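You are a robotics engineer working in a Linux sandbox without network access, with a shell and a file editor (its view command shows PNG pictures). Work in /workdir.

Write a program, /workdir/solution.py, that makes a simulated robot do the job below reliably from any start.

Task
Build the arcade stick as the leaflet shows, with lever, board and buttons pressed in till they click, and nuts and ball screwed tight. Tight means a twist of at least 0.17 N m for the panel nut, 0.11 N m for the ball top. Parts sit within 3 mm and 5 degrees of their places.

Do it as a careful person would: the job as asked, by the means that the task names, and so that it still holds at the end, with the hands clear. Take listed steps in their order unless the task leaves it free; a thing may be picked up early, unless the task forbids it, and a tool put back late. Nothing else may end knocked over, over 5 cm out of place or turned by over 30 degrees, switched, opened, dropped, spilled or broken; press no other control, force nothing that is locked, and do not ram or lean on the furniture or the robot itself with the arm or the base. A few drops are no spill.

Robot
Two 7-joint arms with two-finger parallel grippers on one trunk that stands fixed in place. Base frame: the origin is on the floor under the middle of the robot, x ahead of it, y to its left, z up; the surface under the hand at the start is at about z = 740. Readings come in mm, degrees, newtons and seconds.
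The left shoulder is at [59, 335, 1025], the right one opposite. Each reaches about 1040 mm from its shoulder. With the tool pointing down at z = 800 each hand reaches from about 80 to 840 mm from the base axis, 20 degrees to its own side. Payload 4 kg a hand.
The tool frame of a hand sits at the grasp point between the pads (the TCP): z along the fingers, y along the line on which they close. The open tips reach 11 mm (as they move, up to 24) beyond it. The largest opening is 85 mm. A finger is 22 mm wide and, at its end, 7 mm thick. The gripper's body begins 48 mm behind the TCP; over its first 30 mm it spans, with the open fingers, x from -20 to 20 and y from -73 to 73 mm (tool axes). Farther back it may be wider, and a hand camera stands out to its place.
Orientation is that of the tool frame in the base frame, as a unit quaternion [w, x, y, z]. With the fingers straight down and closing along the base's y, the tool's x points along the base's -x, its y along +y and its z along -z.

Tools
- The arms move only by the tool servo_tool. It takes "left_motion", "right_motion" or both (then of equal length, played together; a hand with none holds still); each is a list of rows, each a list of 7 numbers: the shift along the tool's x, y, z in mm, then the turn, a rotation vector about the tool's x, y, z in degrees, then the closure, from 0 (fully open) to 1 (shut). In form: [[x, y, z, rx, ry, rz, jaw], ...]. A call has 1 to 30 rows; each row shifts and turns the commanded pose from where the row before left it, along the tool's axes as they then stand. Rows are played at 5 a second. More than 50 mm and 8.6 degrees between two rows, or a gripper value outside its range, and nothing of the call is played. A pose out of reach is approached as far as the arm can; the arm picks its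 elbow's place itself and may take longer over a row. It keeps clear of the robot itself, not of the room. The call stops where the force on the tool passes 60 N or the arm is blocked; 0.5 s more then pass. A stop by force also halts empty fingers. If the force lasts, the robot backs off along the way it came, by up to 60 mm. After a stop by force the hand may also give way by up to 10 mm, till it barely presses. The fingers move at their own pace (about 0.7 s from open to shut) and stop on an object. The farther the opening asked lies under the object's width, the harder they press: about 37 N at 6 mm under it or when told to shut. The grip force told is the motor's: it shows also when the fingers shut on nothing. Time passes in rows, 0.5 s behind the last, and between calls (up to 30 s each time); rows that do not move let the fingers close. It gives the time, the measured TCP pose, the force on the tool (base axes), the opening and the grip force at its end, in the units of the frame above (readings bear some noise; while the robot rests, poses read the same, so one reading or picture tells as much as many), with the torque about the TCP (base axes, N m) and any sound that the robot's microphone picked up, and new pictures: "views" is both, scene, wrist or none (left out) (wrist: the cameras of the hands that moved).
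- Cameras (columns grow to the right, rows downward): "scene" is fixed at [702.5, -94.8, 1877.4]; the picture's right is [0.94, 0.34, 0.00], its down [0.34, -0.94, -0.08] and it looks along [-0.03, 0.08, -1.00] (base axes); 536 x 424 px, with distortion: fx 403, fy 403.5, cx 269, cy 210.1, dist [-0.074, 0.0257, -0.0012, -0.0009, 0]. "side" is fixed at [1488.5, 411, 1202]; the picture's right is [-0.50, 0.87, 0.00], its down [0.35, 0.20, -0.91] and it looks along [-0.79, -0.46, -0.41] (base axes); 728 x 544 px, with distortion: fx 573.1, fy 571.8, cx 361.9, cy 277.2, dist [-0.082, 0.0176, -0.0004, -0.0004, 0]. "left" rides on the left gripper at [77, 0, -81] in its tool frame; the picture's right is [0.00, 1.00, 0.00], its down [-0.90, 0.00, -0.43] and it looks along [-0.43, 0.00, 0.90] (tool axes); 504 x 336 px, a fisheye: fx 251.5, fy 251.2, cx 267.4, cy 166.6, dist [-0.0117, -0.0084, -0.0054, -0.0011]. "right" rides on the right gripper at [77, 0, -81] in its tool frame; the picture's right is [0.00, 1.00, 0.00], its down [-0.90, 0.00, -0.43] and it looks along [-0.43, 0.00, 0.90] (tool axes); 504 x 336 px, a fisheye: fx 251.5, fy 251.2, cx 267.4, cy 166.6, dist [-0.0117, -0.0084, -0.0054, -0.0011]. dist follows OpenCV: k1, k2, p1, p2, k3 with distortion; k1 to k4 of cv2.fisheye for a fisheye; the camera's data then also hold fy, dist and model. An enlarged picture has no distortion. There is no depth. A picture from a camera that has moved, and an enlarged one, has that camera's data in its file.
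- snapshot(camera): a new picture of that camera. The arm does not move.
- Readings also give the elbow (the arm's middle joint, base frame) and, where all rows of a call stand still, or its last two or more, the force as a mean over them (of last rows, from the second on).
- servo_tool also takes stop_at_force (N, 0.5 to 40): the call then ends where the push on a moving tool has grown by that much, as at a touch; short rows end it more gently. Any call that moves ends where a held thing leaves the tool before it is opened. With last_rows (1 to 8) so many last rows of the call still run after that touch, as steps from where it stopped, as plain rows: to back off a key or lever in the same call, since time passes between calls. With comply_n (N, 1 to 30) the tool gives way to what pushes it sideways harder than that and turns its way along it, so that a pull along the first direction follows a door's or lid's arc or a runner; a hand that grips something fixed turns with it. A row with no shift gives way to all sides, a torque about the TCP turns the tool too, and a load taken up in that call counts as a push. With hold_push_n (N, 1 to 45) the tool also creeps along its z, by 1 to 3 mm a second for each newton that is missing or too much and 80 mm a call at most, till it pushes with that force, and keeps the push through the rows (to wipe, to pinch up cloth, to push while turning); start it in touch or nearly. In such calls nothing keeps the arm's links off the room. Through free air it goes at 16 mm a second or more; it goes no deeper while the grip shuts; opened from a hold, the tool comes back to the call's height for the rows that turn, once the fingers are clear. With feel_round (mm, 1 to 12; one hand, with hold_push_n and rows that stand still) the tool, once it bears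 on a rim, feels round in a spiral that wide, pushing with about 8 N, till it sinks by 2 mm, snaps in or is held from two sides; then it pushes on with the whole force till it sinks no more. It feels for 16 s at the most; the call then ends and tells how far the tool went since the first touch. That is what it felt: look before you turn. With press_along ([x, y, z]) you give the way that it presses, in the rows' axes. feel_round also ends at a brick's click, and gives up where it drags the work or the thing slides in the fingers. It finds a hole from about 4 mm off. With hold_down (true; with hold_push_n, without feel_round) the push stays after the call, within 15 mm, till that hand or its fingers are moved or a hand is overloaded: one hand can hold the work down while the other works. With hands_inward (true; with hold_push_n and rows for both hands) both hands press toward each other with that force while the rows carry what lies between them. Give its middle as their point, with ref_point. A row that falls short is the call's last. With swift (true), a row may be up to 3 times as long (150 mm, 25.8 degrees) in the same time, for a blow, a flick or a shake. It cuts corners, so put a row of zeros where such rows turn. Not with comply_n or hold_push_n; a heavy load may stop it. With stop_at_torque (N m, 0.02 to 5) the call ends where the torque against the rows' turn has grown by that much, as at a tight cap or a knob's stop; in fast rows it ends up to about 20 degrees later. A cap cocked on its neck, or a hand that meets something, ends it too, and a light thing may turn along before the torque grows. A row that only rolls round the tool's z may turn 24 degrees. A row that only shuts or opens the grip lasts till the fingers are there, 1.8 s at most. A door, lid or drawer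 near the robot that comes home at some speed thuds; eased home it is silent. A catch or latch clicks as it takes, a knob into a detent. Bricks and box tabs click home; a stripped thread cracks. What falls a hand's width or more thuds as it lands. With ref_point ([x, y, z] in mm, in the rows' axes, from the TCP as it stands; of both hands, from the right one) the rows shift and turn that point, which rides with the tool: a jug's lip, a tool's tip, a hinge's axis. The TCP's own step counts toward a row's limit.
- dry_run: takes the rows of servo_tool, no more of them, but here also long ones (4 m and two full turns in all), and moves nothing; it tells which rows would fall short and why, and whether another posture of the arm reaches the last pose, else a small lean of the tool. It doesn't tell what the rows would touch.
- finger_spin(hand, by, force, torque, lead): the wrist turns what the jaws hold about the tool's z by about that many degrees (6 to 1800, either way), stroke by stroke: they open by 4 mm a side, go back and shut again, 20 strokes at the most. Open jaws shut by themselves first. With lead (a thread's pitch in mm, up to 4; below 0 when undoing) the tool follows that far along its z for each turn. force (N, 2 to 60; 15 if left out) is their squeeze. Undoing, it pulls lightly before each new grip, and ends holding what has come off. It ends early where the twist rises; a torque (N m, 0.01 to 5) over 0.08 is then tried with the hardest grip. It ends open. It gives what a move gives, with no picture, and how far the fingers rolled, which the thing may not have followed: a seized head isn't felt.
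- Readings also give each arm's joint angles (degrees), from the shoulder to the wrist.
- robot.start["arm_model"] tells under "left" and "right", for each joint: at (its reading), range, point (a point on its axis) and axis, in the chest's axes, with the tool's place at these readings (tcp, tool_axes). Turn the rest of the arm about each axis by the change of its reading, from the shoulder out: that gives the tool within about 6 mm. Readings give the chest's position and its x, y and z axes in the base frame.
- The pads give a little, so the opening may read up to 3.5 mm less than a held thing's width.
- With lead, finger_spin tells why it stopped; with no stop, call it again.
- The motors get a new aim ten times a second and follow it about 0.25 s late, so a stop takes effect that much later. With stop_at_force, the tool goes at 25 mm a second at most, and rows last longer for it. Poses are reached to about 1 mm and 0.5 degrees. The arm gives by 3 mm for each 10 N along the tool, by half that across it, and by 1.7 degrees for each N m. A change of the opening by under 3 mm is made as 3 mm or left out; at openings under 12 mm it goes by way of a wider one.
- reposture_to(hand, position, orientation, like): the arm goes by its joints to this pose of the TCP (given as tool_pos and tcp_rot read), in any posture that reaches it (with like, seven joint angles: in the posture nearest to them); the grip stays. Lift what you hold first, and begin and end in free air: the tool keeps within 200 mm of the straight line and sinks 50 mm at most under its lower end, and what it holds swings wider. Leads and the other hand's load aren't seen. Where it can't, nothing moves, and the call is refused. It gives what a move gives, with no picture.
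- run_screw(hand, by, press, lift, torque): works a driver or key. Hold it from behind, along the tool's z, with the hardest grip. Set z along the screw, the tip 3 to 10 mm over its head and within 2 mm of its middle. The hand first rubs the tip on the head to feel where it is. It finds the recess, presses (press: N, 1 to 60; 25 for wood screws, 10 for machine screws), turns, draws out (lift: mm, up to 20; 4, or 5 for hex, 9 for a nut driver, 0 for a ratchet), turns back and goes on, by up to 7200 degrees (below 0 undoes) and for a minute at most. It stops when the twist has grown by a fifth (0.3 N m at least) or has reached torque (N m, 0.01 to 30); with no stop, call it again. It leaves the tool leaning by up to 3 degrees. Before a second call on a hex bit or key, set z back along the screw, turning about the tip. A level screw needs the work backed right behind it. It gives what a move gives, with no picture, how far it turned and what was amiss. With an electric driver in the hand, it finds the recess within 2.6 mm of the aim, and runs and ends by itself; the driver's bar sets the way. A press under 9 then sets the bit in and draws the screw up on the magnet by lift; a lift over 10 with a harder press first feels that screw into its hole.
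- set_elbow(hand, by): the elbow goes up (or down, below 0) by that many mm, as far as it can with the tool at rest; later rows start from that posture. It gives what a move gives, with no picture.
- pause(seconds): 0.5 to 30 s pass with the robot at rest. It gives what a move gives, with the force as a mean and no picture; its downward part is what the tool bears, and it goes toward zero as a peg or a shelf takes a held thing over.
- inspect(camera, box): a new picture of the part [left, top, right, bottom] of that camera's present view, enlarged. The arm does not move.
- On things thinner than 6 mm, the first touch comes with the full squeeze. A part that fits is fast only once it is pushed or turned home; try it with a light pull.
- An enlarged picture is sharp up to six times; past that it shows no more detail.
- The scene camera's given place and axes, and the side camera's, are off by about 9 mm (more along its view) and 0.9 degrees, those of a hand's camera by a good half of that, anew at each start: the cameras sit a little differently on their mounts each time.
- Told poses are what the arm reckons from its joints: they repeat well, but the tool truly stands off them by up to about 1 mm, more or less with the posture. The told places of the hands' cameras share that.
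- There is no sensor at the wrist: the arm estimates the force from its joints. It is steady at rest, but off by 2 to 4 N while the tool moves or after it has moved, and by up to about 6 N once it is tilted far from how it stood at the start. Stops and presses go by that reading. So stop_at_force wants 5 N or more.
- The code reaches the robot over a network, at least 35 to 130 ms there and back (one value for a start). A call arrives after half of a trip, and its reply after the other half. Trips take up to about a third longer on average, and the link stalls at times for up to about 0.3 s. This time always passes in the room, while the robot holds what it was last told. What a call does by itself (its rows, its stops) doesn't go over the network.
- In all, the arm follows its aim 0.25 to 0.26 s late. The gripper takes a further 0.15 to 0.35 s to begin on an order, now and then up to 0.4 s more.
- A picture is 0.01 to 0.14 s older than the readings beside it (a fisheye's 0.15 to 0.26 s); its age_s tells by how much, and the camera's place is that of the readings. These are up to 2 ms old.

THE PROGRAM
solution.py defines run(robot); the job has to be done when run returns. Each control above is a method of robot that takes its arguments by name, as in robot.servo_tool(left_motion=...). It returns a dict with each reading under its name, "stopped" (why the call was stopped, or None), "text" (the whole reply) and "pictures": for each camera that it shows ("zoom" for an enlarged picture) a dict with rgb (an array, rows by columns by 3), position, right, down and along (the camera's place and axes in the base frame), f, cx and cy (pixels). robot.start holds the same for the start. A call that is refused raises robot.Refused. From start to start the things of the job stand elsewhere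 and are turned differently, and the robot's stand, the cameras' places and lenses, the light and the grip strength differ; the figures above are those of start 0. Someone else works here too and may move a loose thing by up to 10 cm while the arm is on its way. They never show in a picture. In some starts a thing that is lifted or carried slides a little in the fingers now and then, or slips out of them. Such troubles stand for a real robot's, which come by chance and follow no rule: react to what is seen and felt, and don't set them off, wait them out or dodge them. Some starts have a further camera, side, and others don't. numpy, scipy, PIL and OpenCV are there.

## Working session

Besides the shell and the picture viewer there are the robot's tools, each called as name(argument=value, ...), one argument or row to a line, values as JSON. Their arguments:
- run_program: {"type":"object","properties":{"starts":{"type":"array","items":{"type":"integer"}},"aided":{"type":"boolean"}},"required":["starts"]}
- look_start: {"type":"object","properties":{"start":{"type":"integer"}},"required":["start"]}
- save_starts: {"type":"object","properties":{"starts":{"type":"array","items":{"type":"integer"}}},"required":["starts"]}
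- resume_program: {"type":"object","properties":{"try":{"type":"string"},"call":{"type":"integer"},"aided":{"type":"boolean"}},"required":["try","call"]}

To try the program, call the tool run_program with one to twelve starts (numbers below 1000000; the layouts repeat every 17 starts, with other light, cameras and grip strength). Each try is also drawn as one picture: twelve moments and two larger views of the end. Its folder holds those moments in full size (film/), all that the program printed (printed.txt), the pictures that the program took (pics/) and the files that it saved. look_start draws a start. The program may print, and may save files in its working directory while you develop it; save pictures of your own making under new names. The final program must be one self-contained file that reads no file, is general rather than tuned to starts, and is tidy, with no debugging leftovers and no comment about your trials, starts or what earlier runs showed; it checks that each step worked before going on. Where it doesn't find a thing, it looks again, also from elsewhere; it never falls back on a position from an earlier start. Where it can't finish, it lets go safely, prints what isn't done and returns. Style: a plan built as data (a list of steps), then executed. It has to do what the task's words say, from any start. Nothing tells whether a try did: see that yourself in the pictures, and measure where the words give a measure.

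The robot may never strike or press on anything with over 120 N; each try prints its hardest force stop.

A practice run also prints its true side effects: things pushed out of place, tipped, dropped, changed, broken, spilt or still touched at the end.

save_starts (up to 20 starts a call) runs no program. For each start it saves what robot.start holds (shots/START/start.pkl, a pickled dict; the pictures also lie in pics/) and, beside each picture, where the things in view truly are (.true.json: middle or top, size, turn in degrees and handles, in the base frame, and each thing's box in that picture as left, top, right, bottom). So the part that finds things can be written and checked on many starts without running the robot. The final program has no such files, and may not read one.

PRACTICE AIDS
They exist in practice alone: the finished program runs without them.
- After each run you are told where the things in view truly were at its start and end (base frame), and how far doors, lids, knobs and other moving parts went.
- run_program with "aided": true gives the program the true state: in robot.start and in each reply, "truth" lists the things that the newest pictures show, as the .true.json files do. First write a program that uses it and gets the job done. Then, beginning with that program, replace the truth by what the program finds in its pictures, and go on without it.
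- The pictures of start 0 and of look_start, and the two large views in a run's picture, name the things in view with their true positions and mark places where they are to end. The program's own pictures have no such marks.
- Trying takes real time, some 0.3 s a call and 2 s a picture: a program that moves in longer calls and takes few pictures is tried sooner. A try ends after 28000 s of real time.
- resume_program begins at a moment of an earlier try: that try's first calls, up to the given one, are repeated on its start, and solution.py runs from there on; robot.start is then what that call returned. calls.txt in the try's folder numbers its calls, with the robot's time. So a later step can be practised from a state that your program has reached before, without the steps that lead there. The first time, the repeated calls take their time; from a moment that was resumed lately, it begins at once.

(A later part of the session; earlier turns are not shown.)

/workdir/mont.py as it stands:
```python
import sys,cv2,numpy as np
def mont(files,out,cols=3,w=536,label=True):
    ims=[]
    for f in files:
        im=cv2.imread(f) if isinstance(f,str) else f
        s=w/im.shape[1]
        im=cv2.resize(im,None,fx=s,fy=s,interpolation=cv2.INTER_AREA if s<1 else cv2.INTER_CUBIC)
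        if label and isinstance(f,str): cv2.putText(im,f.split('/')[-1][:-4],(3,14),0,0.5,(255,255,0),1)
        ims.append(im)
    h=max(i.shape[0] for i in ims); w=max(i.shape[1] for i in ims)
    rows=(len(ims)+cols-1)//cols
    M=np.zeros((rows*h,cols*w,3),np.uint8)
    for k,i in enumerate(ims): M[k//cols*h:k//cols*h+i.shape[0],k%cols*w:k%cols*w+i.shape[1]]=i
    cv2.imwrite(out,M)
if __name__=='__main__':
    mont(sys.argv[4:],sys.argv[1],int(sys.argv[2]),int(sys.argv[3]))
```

```bash
cd /workdir && cat src/d_solid.py src/c_shot.py; cat dev1.py dry.py
```

```text
# ---------------------------------------------------------------- shapes and how they are matched to pictures

class Solid:
    """Upright cylinders (x, y, r, z0, z1), boxes (low, high), a sphere, and rings and patches drawn on them."""

    def __init__(self, cylinders=(), boxes=(), sphere=None, rings=(), patches=()):
        self.cylinders = np.array(cylinders, float).reshape(-1, 5)
        self.boxes = np.array(boxes, float).reshape(-1, 2, 3)
        self.sphere, self.rings, self.patches = sphere, list(rings), list(patches)
        self.cloud = self.lines(4.0)[0] if sphere is None else sphere * unit(
            np.array([[math.cos(2.4 * i), math.sin(2.4 * i), math.tan(math.asin(i / 100 - 0.995))] for i in range(200)]))
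        self.middle = (self.cloud.min(0) + self.cloud.max(0)) / 2
        self.radius = np.linalg.norm(self.cloud - self.middle, axis=1).max()

    @staticmethod
    def ring(centre, r, step, u=X, v=Y):
        a = np.linspace(0, 2 * np.pi, max(12, int(2 * np.pi * r / step)), endpoint=False)[:, None]
        return centre + r * (np.cos(a) * u + np.sin(a) * v), np.cos(a) * v - np.sin(a) * u

    @staticmethod
    def segment(a, b, step):
        n = max(2, int(np.linalg.norm(b - a) / step))
        return a + (b - a) * (np.arange(n)[:, None] + 0.5) / n, np.tile(unit(b - a), (n, 1))

    def contours(self, rings, boxes, step):
        out = [(np.zeros((0, 3)), np.zeros((0, 3)))] + [self.ring((x, y, z), r, step) for x, y, r, z in rings]
        for box in np.array(boxes, float):
            for axis in np.flatnonzero(box[1] - box[0] > 0):
                starts = {(box[i, 0], box[j, 1], box[k, 2]) for i, j, k in np.ndindex(2, 2, 2) if (i, j, k)[axis] == 0}
                out += [self.segment(np.array(a), a + np.eye(3)[axis] * (box[1] - box[0]), step) for a in sorted(starts)]
        return tuple(map(np.vstack, zip(*out)))

    @functools.cache
    def lines(self, step):
        """Points and directions along the edges of its cylinders and boxes."""
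        return self.contours([(x, y, r, z) for x, y, r, *ends in self.cylinders for z in ends], self.boxes, step)

    @functools.cache
    def drawn(self, step):
        return self.contours(self.rings, self.patches, step)

    def distance(self, P):
        """How far each point is from the solid; below 0 inside."""
        out = np.linalg.norm(P, axis=1) - self.sphere if self.sphere else np.full(len(P), np.inf)
        excess = [np.maximum(low - P, P - high) for low, high in self.boxes]
        excess += [np.c_[np.hypot(P[:, 0] - x, P[:, 1] - y) - r, np.maximum(z0 - P[:, 2], P[:, 2] - z1)]
                   for x, y, r, z0, z1 in self.cylinders]
        for e in excess:
            out = np.minimum(out, np.linalg.norm(np.maximum(e, 0), axis=1) + np.minimum(e.max(1), 0))
        return out

    def hides(self, P, eye, grow=-0.12):
        """Whether the solid lies between the eye and each point."""
        d = eye - P + 1e-7
        blocked = np.zeros(len(P), bool)
        for low, high in self.boxes:
            a, b = (low - grow - P) / d, (high + grow - P) / d
            blocked |= np.maximum(np.minimum(a, b).max(1), 0) < np.minimum(np.maximum(a, b).min(1), 1)
        for x, y, r, z0, z1 in self.cylinders:
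            q, dd = P[:, :2] - (x, y), (d[:, :2] ** 2).sum(1)
            mid = -(q * d[:, :2]).sum(1) / dd
            half = np.sqrt(np.maximum(mid ** 2 - ((q * q).sum(1) - (r + grow) ** 2) / dd, 0))
            a, b = (z0 - grow - P[:, 2]) / d[:, 2], (z1 + grow - P[:, 2]) / d[:, 2]
            blocked |= np.maximum(np.maximum(mid - half, np.minimum(a, b)), 0) < np.minimum(mid + half, np.maximum(a, b))
        if self.sphere:
            along = np.clip(-(P * d).sum(1) / (d * d).sum(1), 0, 1)[:, None]
            blocked |= np.linalg.norm(P + along * d, axis=1) < self.sphere + grow
        return blocked

    def edges(self, eye, step):
        """The edges seen from the eye, in the solid's own frame: points, directions, and weights that favour its rim."""
        out = [self.drawn(step), self.lines(step)]
        for x, y, r, z0, z1 in self.cylinders:
            to_eye = eye - (x, y, eye[2])
            far = np.linalg.norm(to_eye)
            if far > 1.2 * r and z1 - z0 > 2.5:
                for sign in (1, -1):
                    foot = r * heading(bearing(to_eye) + sign * math.degrees(math.acos(r / far))) + (x, y, 0)
                    out.append(self.segment(foot + z0 * Z, foot + z1 * Z, step))
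        if self.sphere:
            k, u = self.sphere / np.linalg.norm(eye), unit(np.cross(eye, (0.3, 0.9, 0.01)))
            out.append(self.ring(eye * k * k, self.sphere * math.sqrt(1 - k * k), step, u, np.cross(unit(eye), u)))
        P, D = map(np.vstack, zip(*out))
        seen = ~self.hides(P, eye)
        P, D, drawn = P[seen], D[seen], (np.arange(len(P)) < len(self.drawn(step)[0]))[seen]
        side, behind = 0.5 * unit(np.cross(D, eye - P)), P + 2 * self.radius * unit(P - eye)
        inner = self.hides(np.vstack([behind + side, behind - side]), eye).reshape(2, -1).all(0)
        return P, D, np.where(inner & ~drawn, 0.3, 1.0)


def merged(parts):
    """One solid of several, each with a pose that is square to the axes."""
    cylinders, boxes, rings, patches = [], [], [], []
    for solid, T in parts:
        cylinders += [(*apply(T, (x, y, 0))[:2], r, *(np.array(ends) + T[2, 3])) for x, y, r, *ends in solid.cylinders]
        rings += [(*apply(T, (x, y, 0))[:2], r, z + T[2, 3]) for x, y, r, z in solid.rings]
        cylinders += [(*T[:2, 3], solid.sphere, T[2, 3] - solid.sphere, T[2, 3] + solid.sphere)] if solid.sphere else []
        boxes += [np.sort(apply(T, corners), 0).round(3) for corners in solid.boxes]
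        patches += [np.sort(apply(T, corners), 0).round(3) for corners in solid.patches]
    return Solid(cylinders, boxes, None, rings, patches)


def outline(shot, solid, T):
    """Where a solid's visible edges fall in a picture: points in space, pixels, normals and weights."""
    step = max(3.0 / shot.scale(apply(T, solid.middle)), solid.radius / 100)
    P, D, weight = solid.edges(apply(inverse(T), shot.eye), 2.0 ** round(math.log2(step)))
    P, D = apply(T, P), D @ T[:3, :3].T
    uv = shot.project(P)
    along = shot.project(P + 0.2 * D) - uv
    size = np.linalg.norm(along, axis=1)
    keep = size > 0.25 * (np.percentile(size, 80) if len(size) else 0)
    for blocker, place in shot.blockers:
        back = inverse(place)
        keep &= ~blocker.hides(apply(back, P), apply(back, shot.eye), 0.8)
    return P[keep], uv[keep], unit(along[keep])[:, ::-1] * (1, -1), weight[keep]


def silhouette(shot, solid, T, grow=0.0):
    mask = np.zeros(shot.hidden.shape, np.uint8)
    hull = cv2.convexHull(np.clip(shot.project(apply(T, solid.cloud)), -3000, 3000).round().astype(np.int32))
    cv2.fillConvexPoly(mask, hull, 1)
    width = int(round(2 * grow * shot.scale(apply(T, solid.middle))))
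    if width:
        cv2.polylines(mask, [hull], True, 1, min(width, 200))
    return mask


def tracing(shot, solid, T, pixels):
    """The strips, so many pixels to each side, along which a solid's visible edges run."""
    mask, uv = np.zeros(shot.hidden.shape, np.uint8), outline(shot, solid, T)[1]
    for point in np.clip(uv, -3000, 3000).round().astype(int).tolist():
        cv2.circle(mask, point, math.ceil(pixels), 1, -1)
    return mask


def doubled(normal):
    return np.c_[normal[:, 0] ** 2 - normal[:, 1] ** 2, 2 * normal[:, 0] * normal[:, 1]]


def edge_field(shot, blur):
    """Per pixel, with a blank border: how clearly an edge runs there, as a vector at twice its normal's angle."""
    if blur not in shot.fields:
        image = cv2.GaussianBlur(shot.tone, (0, 0), math.sqrt(blur ** 2 - 0.5))
        gx, gy = (cv2.Sobel(image, cv2.CV_32F, *k, scale=0.125) for k in ((1, 0), (0, 1)))
        xx, yy, xy = (cv2.transform(a * b, np.ones((1, 3))) for a, b in ((gx, gx), (gy, gy), (gx, gy)))
        field = np.dstack([xx - yy, 2 * xy]) * ((shot.hidden == 0) / (xx + yy + np.float32(1.2 / blur ** 1.4)))[..., None]
        shot.fields[blur] = np.pad(field, ((1, 1), (1, 1), (0, 0)))
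    return shot.fields[blur]


def search(shot, solid, poses, reach, slide=(X, Y)):
    """Tries each pose slid by up to reach mm; gives (score, pose) pairs, the best first."""
    found = []
    for T in poses:
        middle = apply(T, solid.middle)
        _, uv, normal, weight = outline(shot, solid, T)
        span = int(reach * shot.scale(middle)) + 1
        keep = np.flatnonzero(((uv > -span) & (uv < shot.size + span)).all(1))
        if len(keep) < 8:
            continue
        keep = keep[np.linspace(0, len(keep) - 1, min(len(keep), 200)).astype(int)]
        uv, wanted = uv[keep], doubled(normal[keep]) * weight[keep, None] / weight[keep].sum()
        soft = 1.0 if span < 16 else 2.0 if span < 40 else 4.0
        stride = max(int(soft), span // 80)
        offsets = np.arange(-(span // stride), span // stride + 1) * stride
        field = edge_field(shot, soft)
        cols = np.clip(uv[:, :1].round().astype(int) + offsets, -1, shot.size[0]) + 1
        rows = np.clip(uv[:, 1:].round().astype(int) + offsets, -1, shot.size[1]) + 1
        patch = field.reshape(-1, 2).take(rows[:, :, None] * field.shape[1] + cols[:, None, :], axis=0)
        score = (patch.reshape(len(uv), -1, 2) @ np.float32(wanted)[..., None]).sum(0).reshape(len(offsets), -1)
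        score[np.hypot(offsets[:, None], offsets) > span] = -1
        i, j = np.unravel_index(score.argmax(), score.shape)
        ray = shot.rays(shot.project(middle) + (offsets[j], offsets[i]))
        up = np.cross(*slide)
        found.append((float(score[i, j]), shifted(T, shot.eye + ray * ((middle - shot.eye) @ up) / (ray @ up) - middle)))
    return sorted(found, key=lambda pair: -pair[0])


def agreement(shot, solid, T):
    """How well the picture's edges run along the solid's visible outline: 0 by chance, 1 at best."""
    _, uv, normal, weight = outline(shot, solid, T)
    shown = shot.shows(uv)
    if shown.sum() < np.clip(0.25 * len(uv), 10, 80):
        return 0.0
    field = shot.colours(uv[shown] + 1, edge_field(shot, 1.0))
    return float(np.average((field * doubled(normal[shown])).sum(1), weights=weight[shown]))


def edge_offsets(shot, uv, normal, span):
    """For each outline point, the distance along its normal to the nearest clear edge, and its strength."""
    s = np.arange(-span - 1.5, span + 1.6, 0.5)
    across = normal[:, None, ::-1] * (1, -1)
    line = uv[:, None] + s[:, None] * normal[:, None]
    profile = sum(shot.colours(line + k * across, shot.tone) for k in (-1.2, 0, 1.2)) / 3
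    slope = np.linalg.norm(profile[:, 2:] - profile[:, :-2], axis=2)
    before, here, after, s = slope[:, :-2], slope[:, 1:-1], slope[:, 2:], s[2:-2]
    merit = np.where((here >= before) & (here > after), here / (here + 3) * np.exp(-0.5 * (s / span) ** 2), 0)
    rows, k = np.arange(len(uv)), merit.argmax(1)
    a, b, c = before[rows, k], here[rows, k], after[rows, k]
    offset = s[k] + 0.25 * (a - c) / np.minimum(a - 2 * b + c, -1e-6)
    usable = (merit[rows, k] > 0) & shot.shows(line[:, 0]) & shot.shows(line[:, -1])
    return np.where(usable, offset, 0), usable * b * b / (b * b + 2.0)


def refine(shot, solid, T, freedom, axes=np.eye(3), pivot=None):
    """Fits a pose to the edges in a picture.

    freedom: how far it may plausibly shift (mm) and turn (degrees) along the given axes.
    """
    start, centre = T, apply(T, solid.middle) if pivot is None else pivot
    freedom, total = np.asarray(freedom, float), np.zeros(6)

    def moved(p):
        return shifted(turned(start, axes @ p[3:], centre), axes @ p[:3])

    for span in (4, 3, 2, 2, 1.5):
        P, uv, normal, _ = outline(shot, solid, T)
        if not len(P):
            return T
        offset, weight = edge_offsets(shot, uv, normal, span)
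        shifts = [axes[:, k] for k in range(3)] + [np.radians(np.cross(axes[:, k], P - centre)) for k in range(3)]
        J = np.column_stack([((shot.project(P + 0.1 * d) - uv) * normal).sum(1) * 10 for d in shifts]) * freedom
        step, prior = np.zeros(6), total / np.maximum(freedom, 1e-9)
        for width in span * np.array([0.8, 0.5, 0.35, 0.3, 0.3]):
            w = weight / (1 + ((offset - J @ step) / width) ** 2) ** 2
            step = np.linalg.solve(J.T @ (w[:, None] * J) + 3 * np.eye(6), J.T @ (w * offset) - 3 * prior)
        total = total + step * freedom
        T = moved(total)
    return T


def best_fit(shot, solid, starts, freedom, **options):
    """Refines each pose and gives the best, as (agreement, pose); a close call goes to the first."""
    fits = [refine(shot, solid, T, freedom, **options) for T in starts]
    scores = [agreement(shot, solid, T) for T in fits]
    best = int(np.argmax(np.add(scores, 0.04 * (np.arange(len(fits)) == 0))))
    return scores[best], fits[best]


# ---------------------------------------------------------------- pictures

# Brightness and two colour differences; these weigh more, so that shadows count for less than things.
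TONES = np.array([[12, 12, 12], [60, -60, 0], [30, 30, -60]], np.float32)


class Shot:
    """A picture with its lens and the camera's pose in the base frame."""

    def __init__(self, picture, fix=np.eye(4)):
        self.rgb = np.asarray(picture["rgb"], np.float32)
        u, _, vt = np.linalg.svd(np.column_stack([picture["right"], picture["down"], picture["along"]]))
        self.told = frame(u @ vt, picture["position"])
        self.pose = self.told @ fix
        self.f = np.array([picture["f"], picture.get("fy", picture["f"])], float)
        self.centre = np.array([picture["cx"], picture["cy"]], float)
        self.dist = picture.get("dist")
        self.fisheye = picture.get("model") == "fisheye"
        self.size = np.array(self.rgb.shape[1::-1])
        self.hidden = np.zeros(self.rgb.shape[:2], np.uint8)
        self.smooth = cv2.GaussianBlur(self.rgb, (0, 0), 0.7)
        self.tone = cv2.transform(np.log(self.smooth + 30), TONES)
        self.fields, self.blockers = {}, []

    @property
    def eye(self):
        return self.pose[:3, 3]

    def bend(self, xy):
        if self.dist is None:
            return xy
        k, r2 = self.dist, (xy * xy).sum(-1, keepdims=True) + 1e-12
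        if self.fisheye:
            t = np.arctan(np.sqrt(r2))
            s = np.minimum(t * t, 1.4)
            return xy * t * (1 + s * (k[0] + s * (k[1] + s * (k[2] + s * k[3])))) / np.sqrt(r2)
        r2 = np.minimum(r2, 1.5)
        p = np.array([k[3], k[2]])
        return xy * (1 + r2 * (k[0] + r2 * (k[1] + r2 * k[4])) + 2 * (xy @ p)[..., None]) + r2 * p

    def project(self, P):
        d = (np.asarray(P, float) - self.eye) @ self.pose[:3, :3]
        return self.bend(d[..., :2] / np.maximum(d[..., 2:], 1e-3)) * self.f + self.centre

    def rays(self, uv):
        seen = (np.asarray(uv, float) - self.centre) / self.f
        xy = seen + 1e-9
        for _ in range(40 if self.dist is not None else 0):
            xy = xy + seen - self.bend(xy)
< truncated lines 291-342 >
...Z, "f": eye[2] - plane,
                 "cx": eye[0] - low[0], "cy": high[1] - eye[1]})
    view.hidden = (~seen).astype(np.uint8)
    return view


def ramp(value, off, on):
    return np.clip((value - off) / (on - off), 0, 1)


def tints(shot):
    """Per pixel, how much it looks like each of the kit's colours, as against the table round it."""
    if "tints" not in shot.fields:
        image = np.clip(shot.smooth, 1, 255)
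        hue, sat, value = cv2.split(cv2.cvtColor(image / 255, cv2.COLOR_RGB2HSV))
        woody = (shot.hidden == 0) & (sat > 0.3) & (value > 0.15) & (hue > 14) & (hue < 40)
        wood = np.median(hue[woody]) if woody.sum() > 500 else 28.0
        small = cv2.resize(image, None, fx=0.125, fy=0.125, interpolation=cv2.INTER_AREA).astype(np.uint8)
        ground = cv2.resize(cv2.medianBlur(small, 15), tuple(shot.size.tolist())) + 1.0
        hue = wrap(hue - wood)
        out = {"red": ramp(hue, -10, -15) * ramp(hue, -65, -50) * ramp(sat, 0.25, 0.4),
               "yellow": ramp(hue, 7, 12) * ramp(hue, 45, 35) * ramp(sat, 0.15, 0.3),
               "green": ramp(np.abs(hue - 100), 60, 45) * ramp(sat, 0.12, 0.25),
               "blue": ramp(np.abs(wrap(hue + 170)), 40, 25) * ramp(sat, 0.12, 0.25)}
        out = {name: tint * ramp(value, 0.05, 0.1) for name, tint in out.items()}
        neutral = np.maximum(ramp(sat, 0.42, 0.28), ramp(value, 0.16, 0.1))
        out["white"] = ramp(image[..., 2] / ground[..., 2], 1.08, 1.25) * neutral
        out["black"] = ramp(image[..., 0] / ground[..., 0], 0.85, 0.7) * neutral
        out["brass"] = np.maximum(out["yellow"], out["white"])
        out["grey"] = neutral
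        shot.fields["tints"] = {name: (tint * (shot.hidden == 0)).astype(np.float32) for name, tint in out.items()}
    return shot.fields["tints"]
exec(open('/workdir/devlib.py').read().replace("from mont import mont",""))
class Spy:
    """logs each call"""
    def __init__(s,robot,echo=False):
        s.r=robot;s.start=robot.start;s.Refused=robot.Refused;s.f=open('log.txt','w');s.n=0;s.p=0;s.truth=robot.start.get('truth');s.cpu=time.process_time()
    def note(s,*a): print(*a,file=s.f,flush=True)
    def __getattr__(s,name):
        def f(**k):
            s.n+=1;cpu=time.process_time()-s.cpu
            h=k.get('hand') or ('left' if 'left_motion' in k else 'right' if 'right_motion' in k else None)
            a={q:(f'{len(v)}r{np.sum(v,0)[:6].round(1).tolist()}j{v[-1][6]:.2f}'.replace(' ','') if q.endswith('_motion') else np.round(v,1).tolist() if isinstance(v,(list,float)) else v) for q,v in k.items() if q not in('hand','orientation','like')};like=np.round(k.get('like',[])).tolist()
            a=' '.join(f'{q.replace("_motion","")}={v}' for q,v in a.items())
            try: r=getattr(s.r,name)(**k)
            except s.Refused as e: s.note(s.n,name,h,a,'REFUSED',e,like);s.n-=1;raise
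            s.cpu=time.process_time();s.p+=len(r.get('pictures') or {})
            if r.get('truth'): s.truth=r['truth']
            o=f"{s.n} t{r.get('t')} {name} {a}"+(f' cpu{cpu:.1f}' if cpu>.5 else '')
            if h:
                extra=[l for l in r['text'].split('\n') if not l.startswith(('t:','left_','right_','chest','left joints','right joints','truth'))]
                o+=f" -> {h[0]} {r[h+'_tool_pos']} F{r[h+'_ft_force']} M{r[h+'_torque']} w{r[h+'_width']} g{r[h+'_grip_force']}".replace(', ',',')
                if 'like' in k: o+=f" q{np.round(r[h+'_joint angles']).astype(int).tolist()} dq{np.abs(np.array(r[h+'_joint angles'])-k['like']).max():.1f}".replace(', ',',')
                o+=f" {('STOP '+r['stopped']) if r['stopped'] else ''} {extra or ''}"
                ks=[q for q in r if q not in('stopped','text','t','pictures','truth') and not q.startswith(('left_','right_','chest','left j','right j'))]
                if ks: o+=f" keys{ {q:r[q] for q in ks} }"
            else: o+=f' pic{s.p}'
            s.note(o);return r
        return f
KINDS={'arcade stick case':CASE,'top panel':PANEL,'shaft sleeve':SLEEVE,'dust cover':COVER,'lever unit':LEVER,'encoder board':BOARD,'arcade button':BUTTON,'small button':SMALL}
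def truth_things(s):
    th={}
    for f in glob.glob(f'/workdir/shots/{s%17}/pics/*.true.json'):
        for t in json.load(open(f))['things']: th[t['name'],tuple(t['centre'])]=t
    out=[]
    for t in th.values():
        k=KINDS[t['name']];x,y,_=t['centre']
        if t['tilt']>45: T=flat(x,y,740,t['yaw']+LYING_YAW.get(t['name'],0))@k.rests['lying']
        else: T=flat(x,y,740,t['yaw'])@k.rests['upright']
        out.append(Thing(t['name'],k,None,T))
    e=pickle.load(open('/workdir/tmp/easels.pkl','rb'))[s%17]
    out.append(Thing('easel',LEAFLET,None,flat(e[0],e[1],740,e[2])@LEAFLET.rests['upright']))
    return out
LYING_YAW={'lever unit':180}
def start_no(): return int(re.findall(r'start(\d+)',os.getcwd())[-1])
import re,copyreg
class _P(pickle.Pickler):
    def persistent_id(s,o):
        if isinstance(o,Spy): return 'robot'
        if isinstance(o,(Kind,Solid)):
            for k,v in globals().items():
                if v is o: return k
                if isinstance(v,Kind) and v.solid is o: return k+'.solid'
        if isinstance(o,type) and globals().get(o.__name__) is o and o.__module__ not in sys.modules.keys()-{'__main__','builtins',globals().get('__name__')}: return o.__name__
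def save(o,f):
    with open(f,'wb') as h: _P(h).dump(o)
def load(f,robot=None):
    class U(pickle.Unpickler):
        def persistent_load(s,k): return robot if k=='robot' else eval(k,globals())
    return U(open(f,'rb')).load()
def report(b,s):
    tt=truth_things(s);o=''
    for t in b.things:
        c=[u for u in tt if u.kind is t.kind]
        if t.pose is None: o+=f' [{t.name} MISSING]'
        elif c:
            u=min(c,key=lambda u:np.linalg.norm(u.middle-t.middle));o+=f' {t.name[:3]}{np.linalg.norm(u.middle-t.middle):.0f}'
            if t.kind.period or t.rest=='lying': o+=f'/{wrap(gap(u.pose,t.pose)[1]):.0f}'
    return o
SPY=[None];NPIC=[0]
_init=Spy.__init__
def _i(s,r,**k): _init(s,r,**k);SPY[0]=s
Spy.__init__=_i
def trace(*a,shot=None,items=()):
    msg=' '.join(f'{x:.2f}' if isinstance(x,float) else str(x).replace('  ',' ') for x in a)
    if shot is not None and SPY[0]:
        NPIC[0]+=1;n=f'v{NPIC[0]:03d}';msg+=' '+n
        save((shot,items),n+'.pkl') if KEEP else None
        cv2.imwrite(n+'.jpg',draw(shot,items,504/shot.size[0] if not shot.fisheye else 1.5,gain=1.4))
    (SPY[0].note if SPY[0] else print)('##',msg)
KEEP=True
def _gs(s):
    d=dict(s.__dict__);d['rgb']=s.rgb.astype(np.uint8);d['fields']={};del d['smooth'],d['tone'];return d
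def _ss(s,d):
    s.__dict__.update(d);s.rgb=np.float32(s.rgb);s.smooth=cv2.GaussianBlur(s.rgb,(0,0),.7);s.tone=cv2.transform(np.log(s.smooth+30),TONES)
Shot.__getstate__=_gs;Shot.__setstate__=_ss
def resume(robot,f,cls):
    robot=Spy(robot);b=load(f,robot);b.__class__=cls;robot.n=getattr(b,'calls',0)
    b.hands[0].readings.update({k:v for k,v in robot.start.items() if k!='pictures'})
    for h in b.hands:
        if not hasattr(h,'aim'): h.aim=h.pose
    return b
def check(b,name):
    b.calls=b.robot.n;trace('checkpoint',name,b.calls)
    try: save(b,name+'.pkl')
    except Exception as e: trace('no checkpoint',e)
def named(b,n): return [t for t in b.things if t.name==n and t.seat is None][0]
def why(h,ways,bodies,opening):
    for w in ways:
        G=np.array(w.poses);sp=hand_spheres(opening);c=placed(G,sp);r=sp[:,3]
        low=(c[...,2]-r).min()-740;room=clearance(bodies,c,r).min()
        if h.arm.span(G).max()>760: continue
        i,Q=h.arm.postures(G[-1:])
        ar=h.arm_room(h.arm.chain(Q)[1],bodies) if len(Q) else None
        print(h.name,'z',G[-1][:3,2],'span',h.arm.span(G).round(),f'low {low:.1f}',(c[-1,:,2]-r).argmin(),f'room {room:.1f}',ar,h.arm.slack(Q) if len(Q) else '')
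def fake_bench(s,cls):
    class R: start=pickle.load(open(f'/workdir/shots/{s%17}/start.pkl','rb'))
    b=cls(R);tt=truth_things(s)
    for t in b.things:
        c=[u for u in tt if u.kind is t.kind]
        if c: t.pose=c[0].pose;tt.remove(c[0])
    rng=np.random.default_rng(s);sh=Shot(R.start['pictures']['scene'])
    for t in b.things:
        while t.pose is None:
            p=np.array([rng.uniform(250,600),rng.uniform(-200,250),740])
            if clearance(b.bodies(),(p+Z*10)[None,None],20.)[0]>=38: t.pose=flat(*p,0)@t.kind.rests['upright']
    b.measure_table(sh)
    return b
def plot(b,label='',extra=(),k=.42):
    im=np.full((int(1000*k),int(1130*k),3),255,np.uint8)
    def px(P): P=np.atleast_2d(P);return np.c_[(P[:,0]-20)*k,(480-P[:,1])*k].round().astype(np.int32)
    for h in b.hands: cv2.circle(im,tuple(px(h.arm.shoulder)[0].tolist()),int(700*k),(200,200,200),1);cv2.circle(im,tuple(px(h.arm.shoulder)[0].tolist()),4,(0,0,0),-1)
    col={'red':(0,0,255),'yellow':(0,200,220),'green':(0,150,0),'blue':(255,0,0),'white':(200,0,200),'black':(0,0,0),'brass':(0,120,200),'grey':(90,90,90)}
    for t in [t for t in b.things if t.pose is not None]:
        for s,T in t.bodies():
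            P=np.vstack([s.lines(2.)[0],s.drawn(2.)[0],s.cloud])
            for p in px(apply(T,P)): cv2.circle(im,tuple(p.tolist()),0,col[t.colour],-1)
        if t.kind is CASE: cv2.circle(im,tuple(px(apply(t.pose,(*LEVER_AT,0)))[0].tolist()),6,(200,0,200),1)
    for P,c in extra:
        for p in px(P): cv2.circle(im,tuple(p.tolist()),1,c,-1)
    cv2.putText(im,str(label),(3,16),0,.55,(0,0,0),1);return im
def show(r): trace([l for l in r['text'].split('\n') if not l.startswith(('left_','right_','chest','t:','left j','right j'))])
def rebuild(b,fits):
    b.case.solid=merged([(CASE.solid,np.eye(4))]+[(k.solid,T) for k,T in fits])
def upgrade(b):
    for t in b.things:
        if not hasattr(t,'visited'): t.visited=[]
    return b
def tr(b,label):
    o={}
    for c in ('scene','right'):
        r=b.robot.snapshot(camera=c);o.update({t['name'][:5]:t['foot_top_z'] for t in r['truth'] if t['name'] in('lever unit','shaft sleeve') or 'ball' in t['name']})
    h=b.hands[1];trace(label,h.pose[:3,3],h.force,h.sounds,o)
def report_moves(b):
    old=getattr(b,'_old',None);b._old=[(t.name,t.middle,t.rest) for t in b.loose() if t.pose is not None]
    if old is None: return ''
    out=''
    for n,m,r in b._old:
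        d=min([np.linalg.norm(m-q) for k,q,_ in old if k==n] or [999])
        if d>12: out+=f' {n}>{d:.0f}@{m.round().astype(int).tolist()}{r[0]}'
    return out
"""offline logic test: perception and contact are stubbed, kinematics are real"""
exec(open('/workdir/dev1.py').read())
import traceback
LOG=[]
def trace(*a,**k):
    if a[0] in('stage','case','TROUBLE','WARN'): LOG.append(' '.join(f'{x:.0f}' if isinstance(x,float) else str(np.round(x,1)) if isinstance(x,np.ndarray) else str(x) for x in a))
def check(b,n): pass
class Refused(Exception): pass
def fake_call(h,control,**k):
    R=h.readings;n=h.name;out={'stopped':None};b=h.bench;b.calls+=1
    def put(T,q):
        x,y,z,w=Rotation.from_matrix(T[:3,:3]).as_quat();R[n+'_tcp_rot']=[w,x,y,z];R[n+'_tool_pos']=T[:3,3].copy();R[n+'_joint angles']=q
    if control=='reposture_to':
        w,x,y,z=k['orientation'];T=frame(Rotation.from_quat([x,y,z,w]).as_matrix(),k['position']);Q,ok=h.arm.solve(T,k['like'])
        if not ok[0] or h.arm.slack(Q[0])<0: trace('WARN','reposture refused',b.now);raise Refused('no')
        put(T,Q[0])
    elif control=='servo_tool':
        T,q=h.pose,h.joints;warn=set()
        for r in k[n+'_motion']:
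            if np.linalg.norm(r[:3])>50 or np.linalg.norm(r[3:5])>8.6 or abs(r[5])>(24 if np.linalg.norm(r[3:5])<1e-3 else 8.6): warn.add('row too long')
            if np.abs(r[:6]).max()<1e-9: continue
            T=T@frame(rot(r[3:6]),r[:3]);Q,ok=h.arm.solve(T,q);q=Q[0]
            if not ok[0]: warn.add('reach')
            if h.arm.slack(q)<0: warn.add(f'limit{np.minimum(q-h.arm.low,h.arm.high-q).argmin()+1}')
        if h.arm_room(h.arm.chain(q)[1],b.bodies())[0]<-3: warn.add('arm hits')
        if warn: trace('WARN',b.now,n,warn,traceback.extract_stack()[-4].name)
        put(T,q);R[n+'_width']=max(85*(1-r[6]),b.obstacle if r[6]>.99 else 0)
    elif control=='finger_spin': out.update({'stopped':'the twist rose to the torque asked for','fingers rolled':2160.})
    return out
Hand.call=fake_call
def fp(h,seated,above): h.move(seated);h.move(shifted(seated,Z*10));h.sounds.append('snap');h.catches+=1
Hand.press=fp
class NoShot: blockers=[]
Hand.look=lambda h,*a:NoShot()
refine=lambda s,so,T,*a,**k:T
agreement=lambda *a:1.
PROP=[]
search=lambda sh,so,poses,*a:[(1.,poses[PROP.pop() if PROP else 0])]
class Dry(Builder):
    obstacle=0;calls=0;now=''
    def locate(s,h,t,*a): return 1.,t.pose
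    def seen_above(s,h,t,f):
        s.n=getattr(s,'n',0)+(t.kind is BALL);return 3 if s.n==1 else -2
    def centre_on(s,h,*a): pass
    def locate_seat(s,*a): pass
    def check_load(s,h): return True
    def take_stock(s): pass
    def take(s,way,t): s.obstacle=way.note.width;return super().take(way,t)
    def slide(s,way,t): s.obstacle=4;trace('stage','slide',t.name,way.hand.name);return super().slide(way,t)
def jiggle(b,seed):
    rng=np.random.default_rng(seed)
    for t in b.things[1:]:
        for _ in range(20):
            big=t.solid.radius>70
            T=shifted(turned(t.pose,Z*rng.uniform(-1,1)*(10 if big else 180),t.middle),np.r_[rng.uniform(-1,1,2)*(15 if big else 25),0])
            P=apply(T,t.solid.cloud[::2])
            if clearance(b.bodies(t),P[None],0.)[0]>20: t.pose=T;break
def one(s):
    LOG.clear();t0=time.process_time();b=fake_bench(s,Dry);b.robot.Refused=Refused
    if s>=17: jiggle(b,s)
    for h in b.hands: h.bench=b
    im=plot(b,s);res='ok'
    for h in b.hands: h.move(shifted(h.aim,Z*max(0,1070-h.pose[2,3])));b.park(h)
    try:
        for st in PLAN[1:]:
            if os.environ.get('MEAN'):
                if st is PLAN[4]: PROP.append(3)
                if st in (PLAN[3],PLAN[5],PLAN[9],PLAN[16],PLAN[17],PLAN[19]) if False else any(st is PLAN[i] for i in (3,5,9,16,17,19)): b.hands[0].catches-=1
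            b.now=st.what;b.attempt(st)
            if st is PLAN[1]: im=np.hstack([im,plot(b,'set')])
    except Defeat as e: res=f'FAILED at {b.now}'
    except Exception: res=f'CRASH at {b.now} '+traceback.format_exc()[-700:]
    cv2.imwrite(f'tmp/dry{s}.png',np.hstack([im,plot(b,'end')]))
    open(f'tmp/dry{s}.txt','w').write('\n'.join(LOG)+'\n')
    st=[l.split()[1]+(':'+l.split()[2] if l.split()[1]=='slide' else '') for l in LOG if l.startswith('stage')]
    return f"{s} {res} cpu{time.process_time()-t0:.0f} calls{b.calls} {' '.join(st)}"+''.join('\n    '+l[:150] for l in dict.fromkeys(l for l in LOG if l.startswith(('WARN','TROUBLE'))))
if __name__=='__main__':
    import multiprocessing as mp,io,contextlib
    TRIES=2
    def q(s):
        with contextlib.redirect_stdout(io.StringIO()): return one(s)
    with mp.get_context('fork').Pool(2) as p:
        for r in p.imap_unordered(q,eval(sys.argv[1])): print(r,flush=True)
```

```bash
cd /workdir && cat runs/064_start130/printed.txt runs/064_start137/printed.txt; python3 mont.py tmp/m1.png 4 330 runs/064_start130/pics/256_*.png runs/064_start130/pics/260_*.png runs/064_start137/pics/900_*.png runs/064_start137/pics/904_*.png; cat devlib.py; cat build.py
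```

```text
fit the lever: the lever has slipped out of the fingers
fit the lever: the lever is not where it was
fit the lever: the lever is not where it was
fit the lever: no arm reaches the place of the lever
fit the lever: no arm reaches the place of the lever
fit the lever: no arm reaches the place of the lever
fit the lever: no arm reaches the place of the lever
fit the lever: no arm reaches the place of the lever
Stopped at 'fit the lever': it went wrong 8 times.
Not done: fit the lever, fit the board, fit the panel, fit the nut (2 of them), fit the red button (2 of them), fit the yellow button (2 of them), fit the green button (2 of them), fit the blue button (2 of them), fit the small button (2 of them), fit the sleeve, fit the dust cover, fit the ball, put the leaflet back
fit the sleeve: the sleeve has slipped out of the fingers
fit the sleeve: no arm can get at the sleeve
fit the sleeve: no arm can get at the sleeve
fit the sleeve: no arm can get at the sleeve
fit the sleeve: the sleeve is not where it was
fit the sleeve: the sleeve is not where it was
fit the sleeve: the sleeve is not where it was
fit the sleeve: the sleeve is not where it was
Stopped at 'fit the sleeve': it went wrong 8 times.
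Not done: fit the sleeve, fit the dust cover, fit the ball, put the leaflet back
import glob,json,pickle,os,sys,time
for f in sorted(glob.glob('/workdir/src/[a-x]_*.py')): exec(compile(open(f).read(),f,'exec'))
from mont import mont
np.set_printoptions(suppress=True,precision=2,linewidth=200)
def loadpic(f):
    f=f[:-4] if f.endswith('.png') else f
    d=json.load(open(f+'.json'));d['rgb']=cv2.imread(f+'.png')[...,::-1];return d
def draw(shot,items,k=2,crop=None,gain=1):
    im=np.clip(255*(shot.rgb/255)**(1/gain),0,255).astype(np.uint8)[...,::-1]
    x0=y0=0
    if crop is not None:
        P,half=crop;c=shot.project(np.array(P,float));h=half*shot.scale(np.array(P,float));x0,y0=c-h;k=k/(2*h)
        im=cv2.warpAffine(im,np.array([[k,0,-x0*k],[0,k,-y0*k]]),(int(2*h*k+.5),)*2,flags=cv2.INTER_CUBIC)
    else: im=cv2.warpAffine(im,np.array([[k,0,0],[0,k,0]],float),(int(im.shape[1]*k),int(im.shape[0]*k)),flags=cv2.INTER_CUBIC)
    for solid,T in items:
        _,uv,_,_=outline(shot,solid,T)
        for p in (uv-(x0,y0))*k:
            if abs(p).max()<5000: cv2.circle(im,tuple((p*16).round().astype(int).tolist()),12,(255,0,255),-1,cv2.LINE_AA,4)
    return im
def sharp(shot,solid,T,step=.5):
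    _,uv,n,_=outline(shot,solid,T,step)
    ok=shot.shows(uv);uv,n=uv[ok],n[ok]
    a=shot.colours(uv+n*.8,shot.smooth);b=shot.colours(uv-n*.8,shot.smooth)
    g=np.linalg.norm(a-b,axis=1)/(1+.011*(a+b).mean(1))
    return (g/(g+5)).mean()
def fitdims(make,p,views,free,steps=(.8,.4,.2,.1),fixed=(),step=.5,shared=False):
    p=np.array(p,float)
    for h in steps:
        for rep in range(2):
            S=make(p)
            if shared:
                T=refine([s for s,_ in views],S,views[0][1],free)[0];views=[(s,T) for s,_ in views]
            else: views=[(s,refine([s],S,T,free)[0]) for s,T in views]
            for i in range(len(p)):
                if i in fixed: continue
                c=[]
                for k in (0,-2,-1,1,2):
                    q=p.copy();q[i]+=k*h;S=make(q);c.append((sum(sharp(s,S,T,step) for s,T in views),-abs(k),q[i]))
                p[i]=max(c)[2]
    print('dims',p,[T[:3,3] for _,T in views]);return p,views
"""build.py dev|final -> solution.py"""
import sys,glob,re
src=''.join(open(f).read() for f in sorted(glob.glob('/workdir/src/[a-x]_*.py')))
if sys.argv[1]=='final':
    out=''.join(l for l in src.splitlines(True) if not re.match(r'\s*(trace|check)\(',l))
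    assert 'trace(' not in out and 'report_moves' not in out
else:
    lib,dev=open('/workdir/devlib.py').read(),open('/workdir/dev1.py').read()
    def grab(s,a,b): i=s.index(a);return s[i:s.index(b,i) if b else None]
    out=src+'\n\nimport os,pickle,sys,time,traceback\nnp.set_printoptions(suppress=True,precision=2,linewidth=200)\n'
    out+=grab(lib,'def draw(','def sharp(')+grab(dev,'class Spy:','KINDS=')+grab(dev,'class _P(','def load(')
    out+=grab(dev,'SPY=[None]','def resume(')+grab(dev,'def check(','def named(')+grab(dev,'def report_moves(',None)
    out+='''
_run=run
def run(robot):
    spy=Spy(robot)
    try: _run(spy)
    except Exception:
        spy.note('## CRASH',traceback.format_exc());print(traceback.format_exc())
'''
open('/workdir/'+(sys.argv[2] if len(sys.argv)>2 else 'solution.py'),'w').write(out)
print(len(out.splitlines()),'lines')
```

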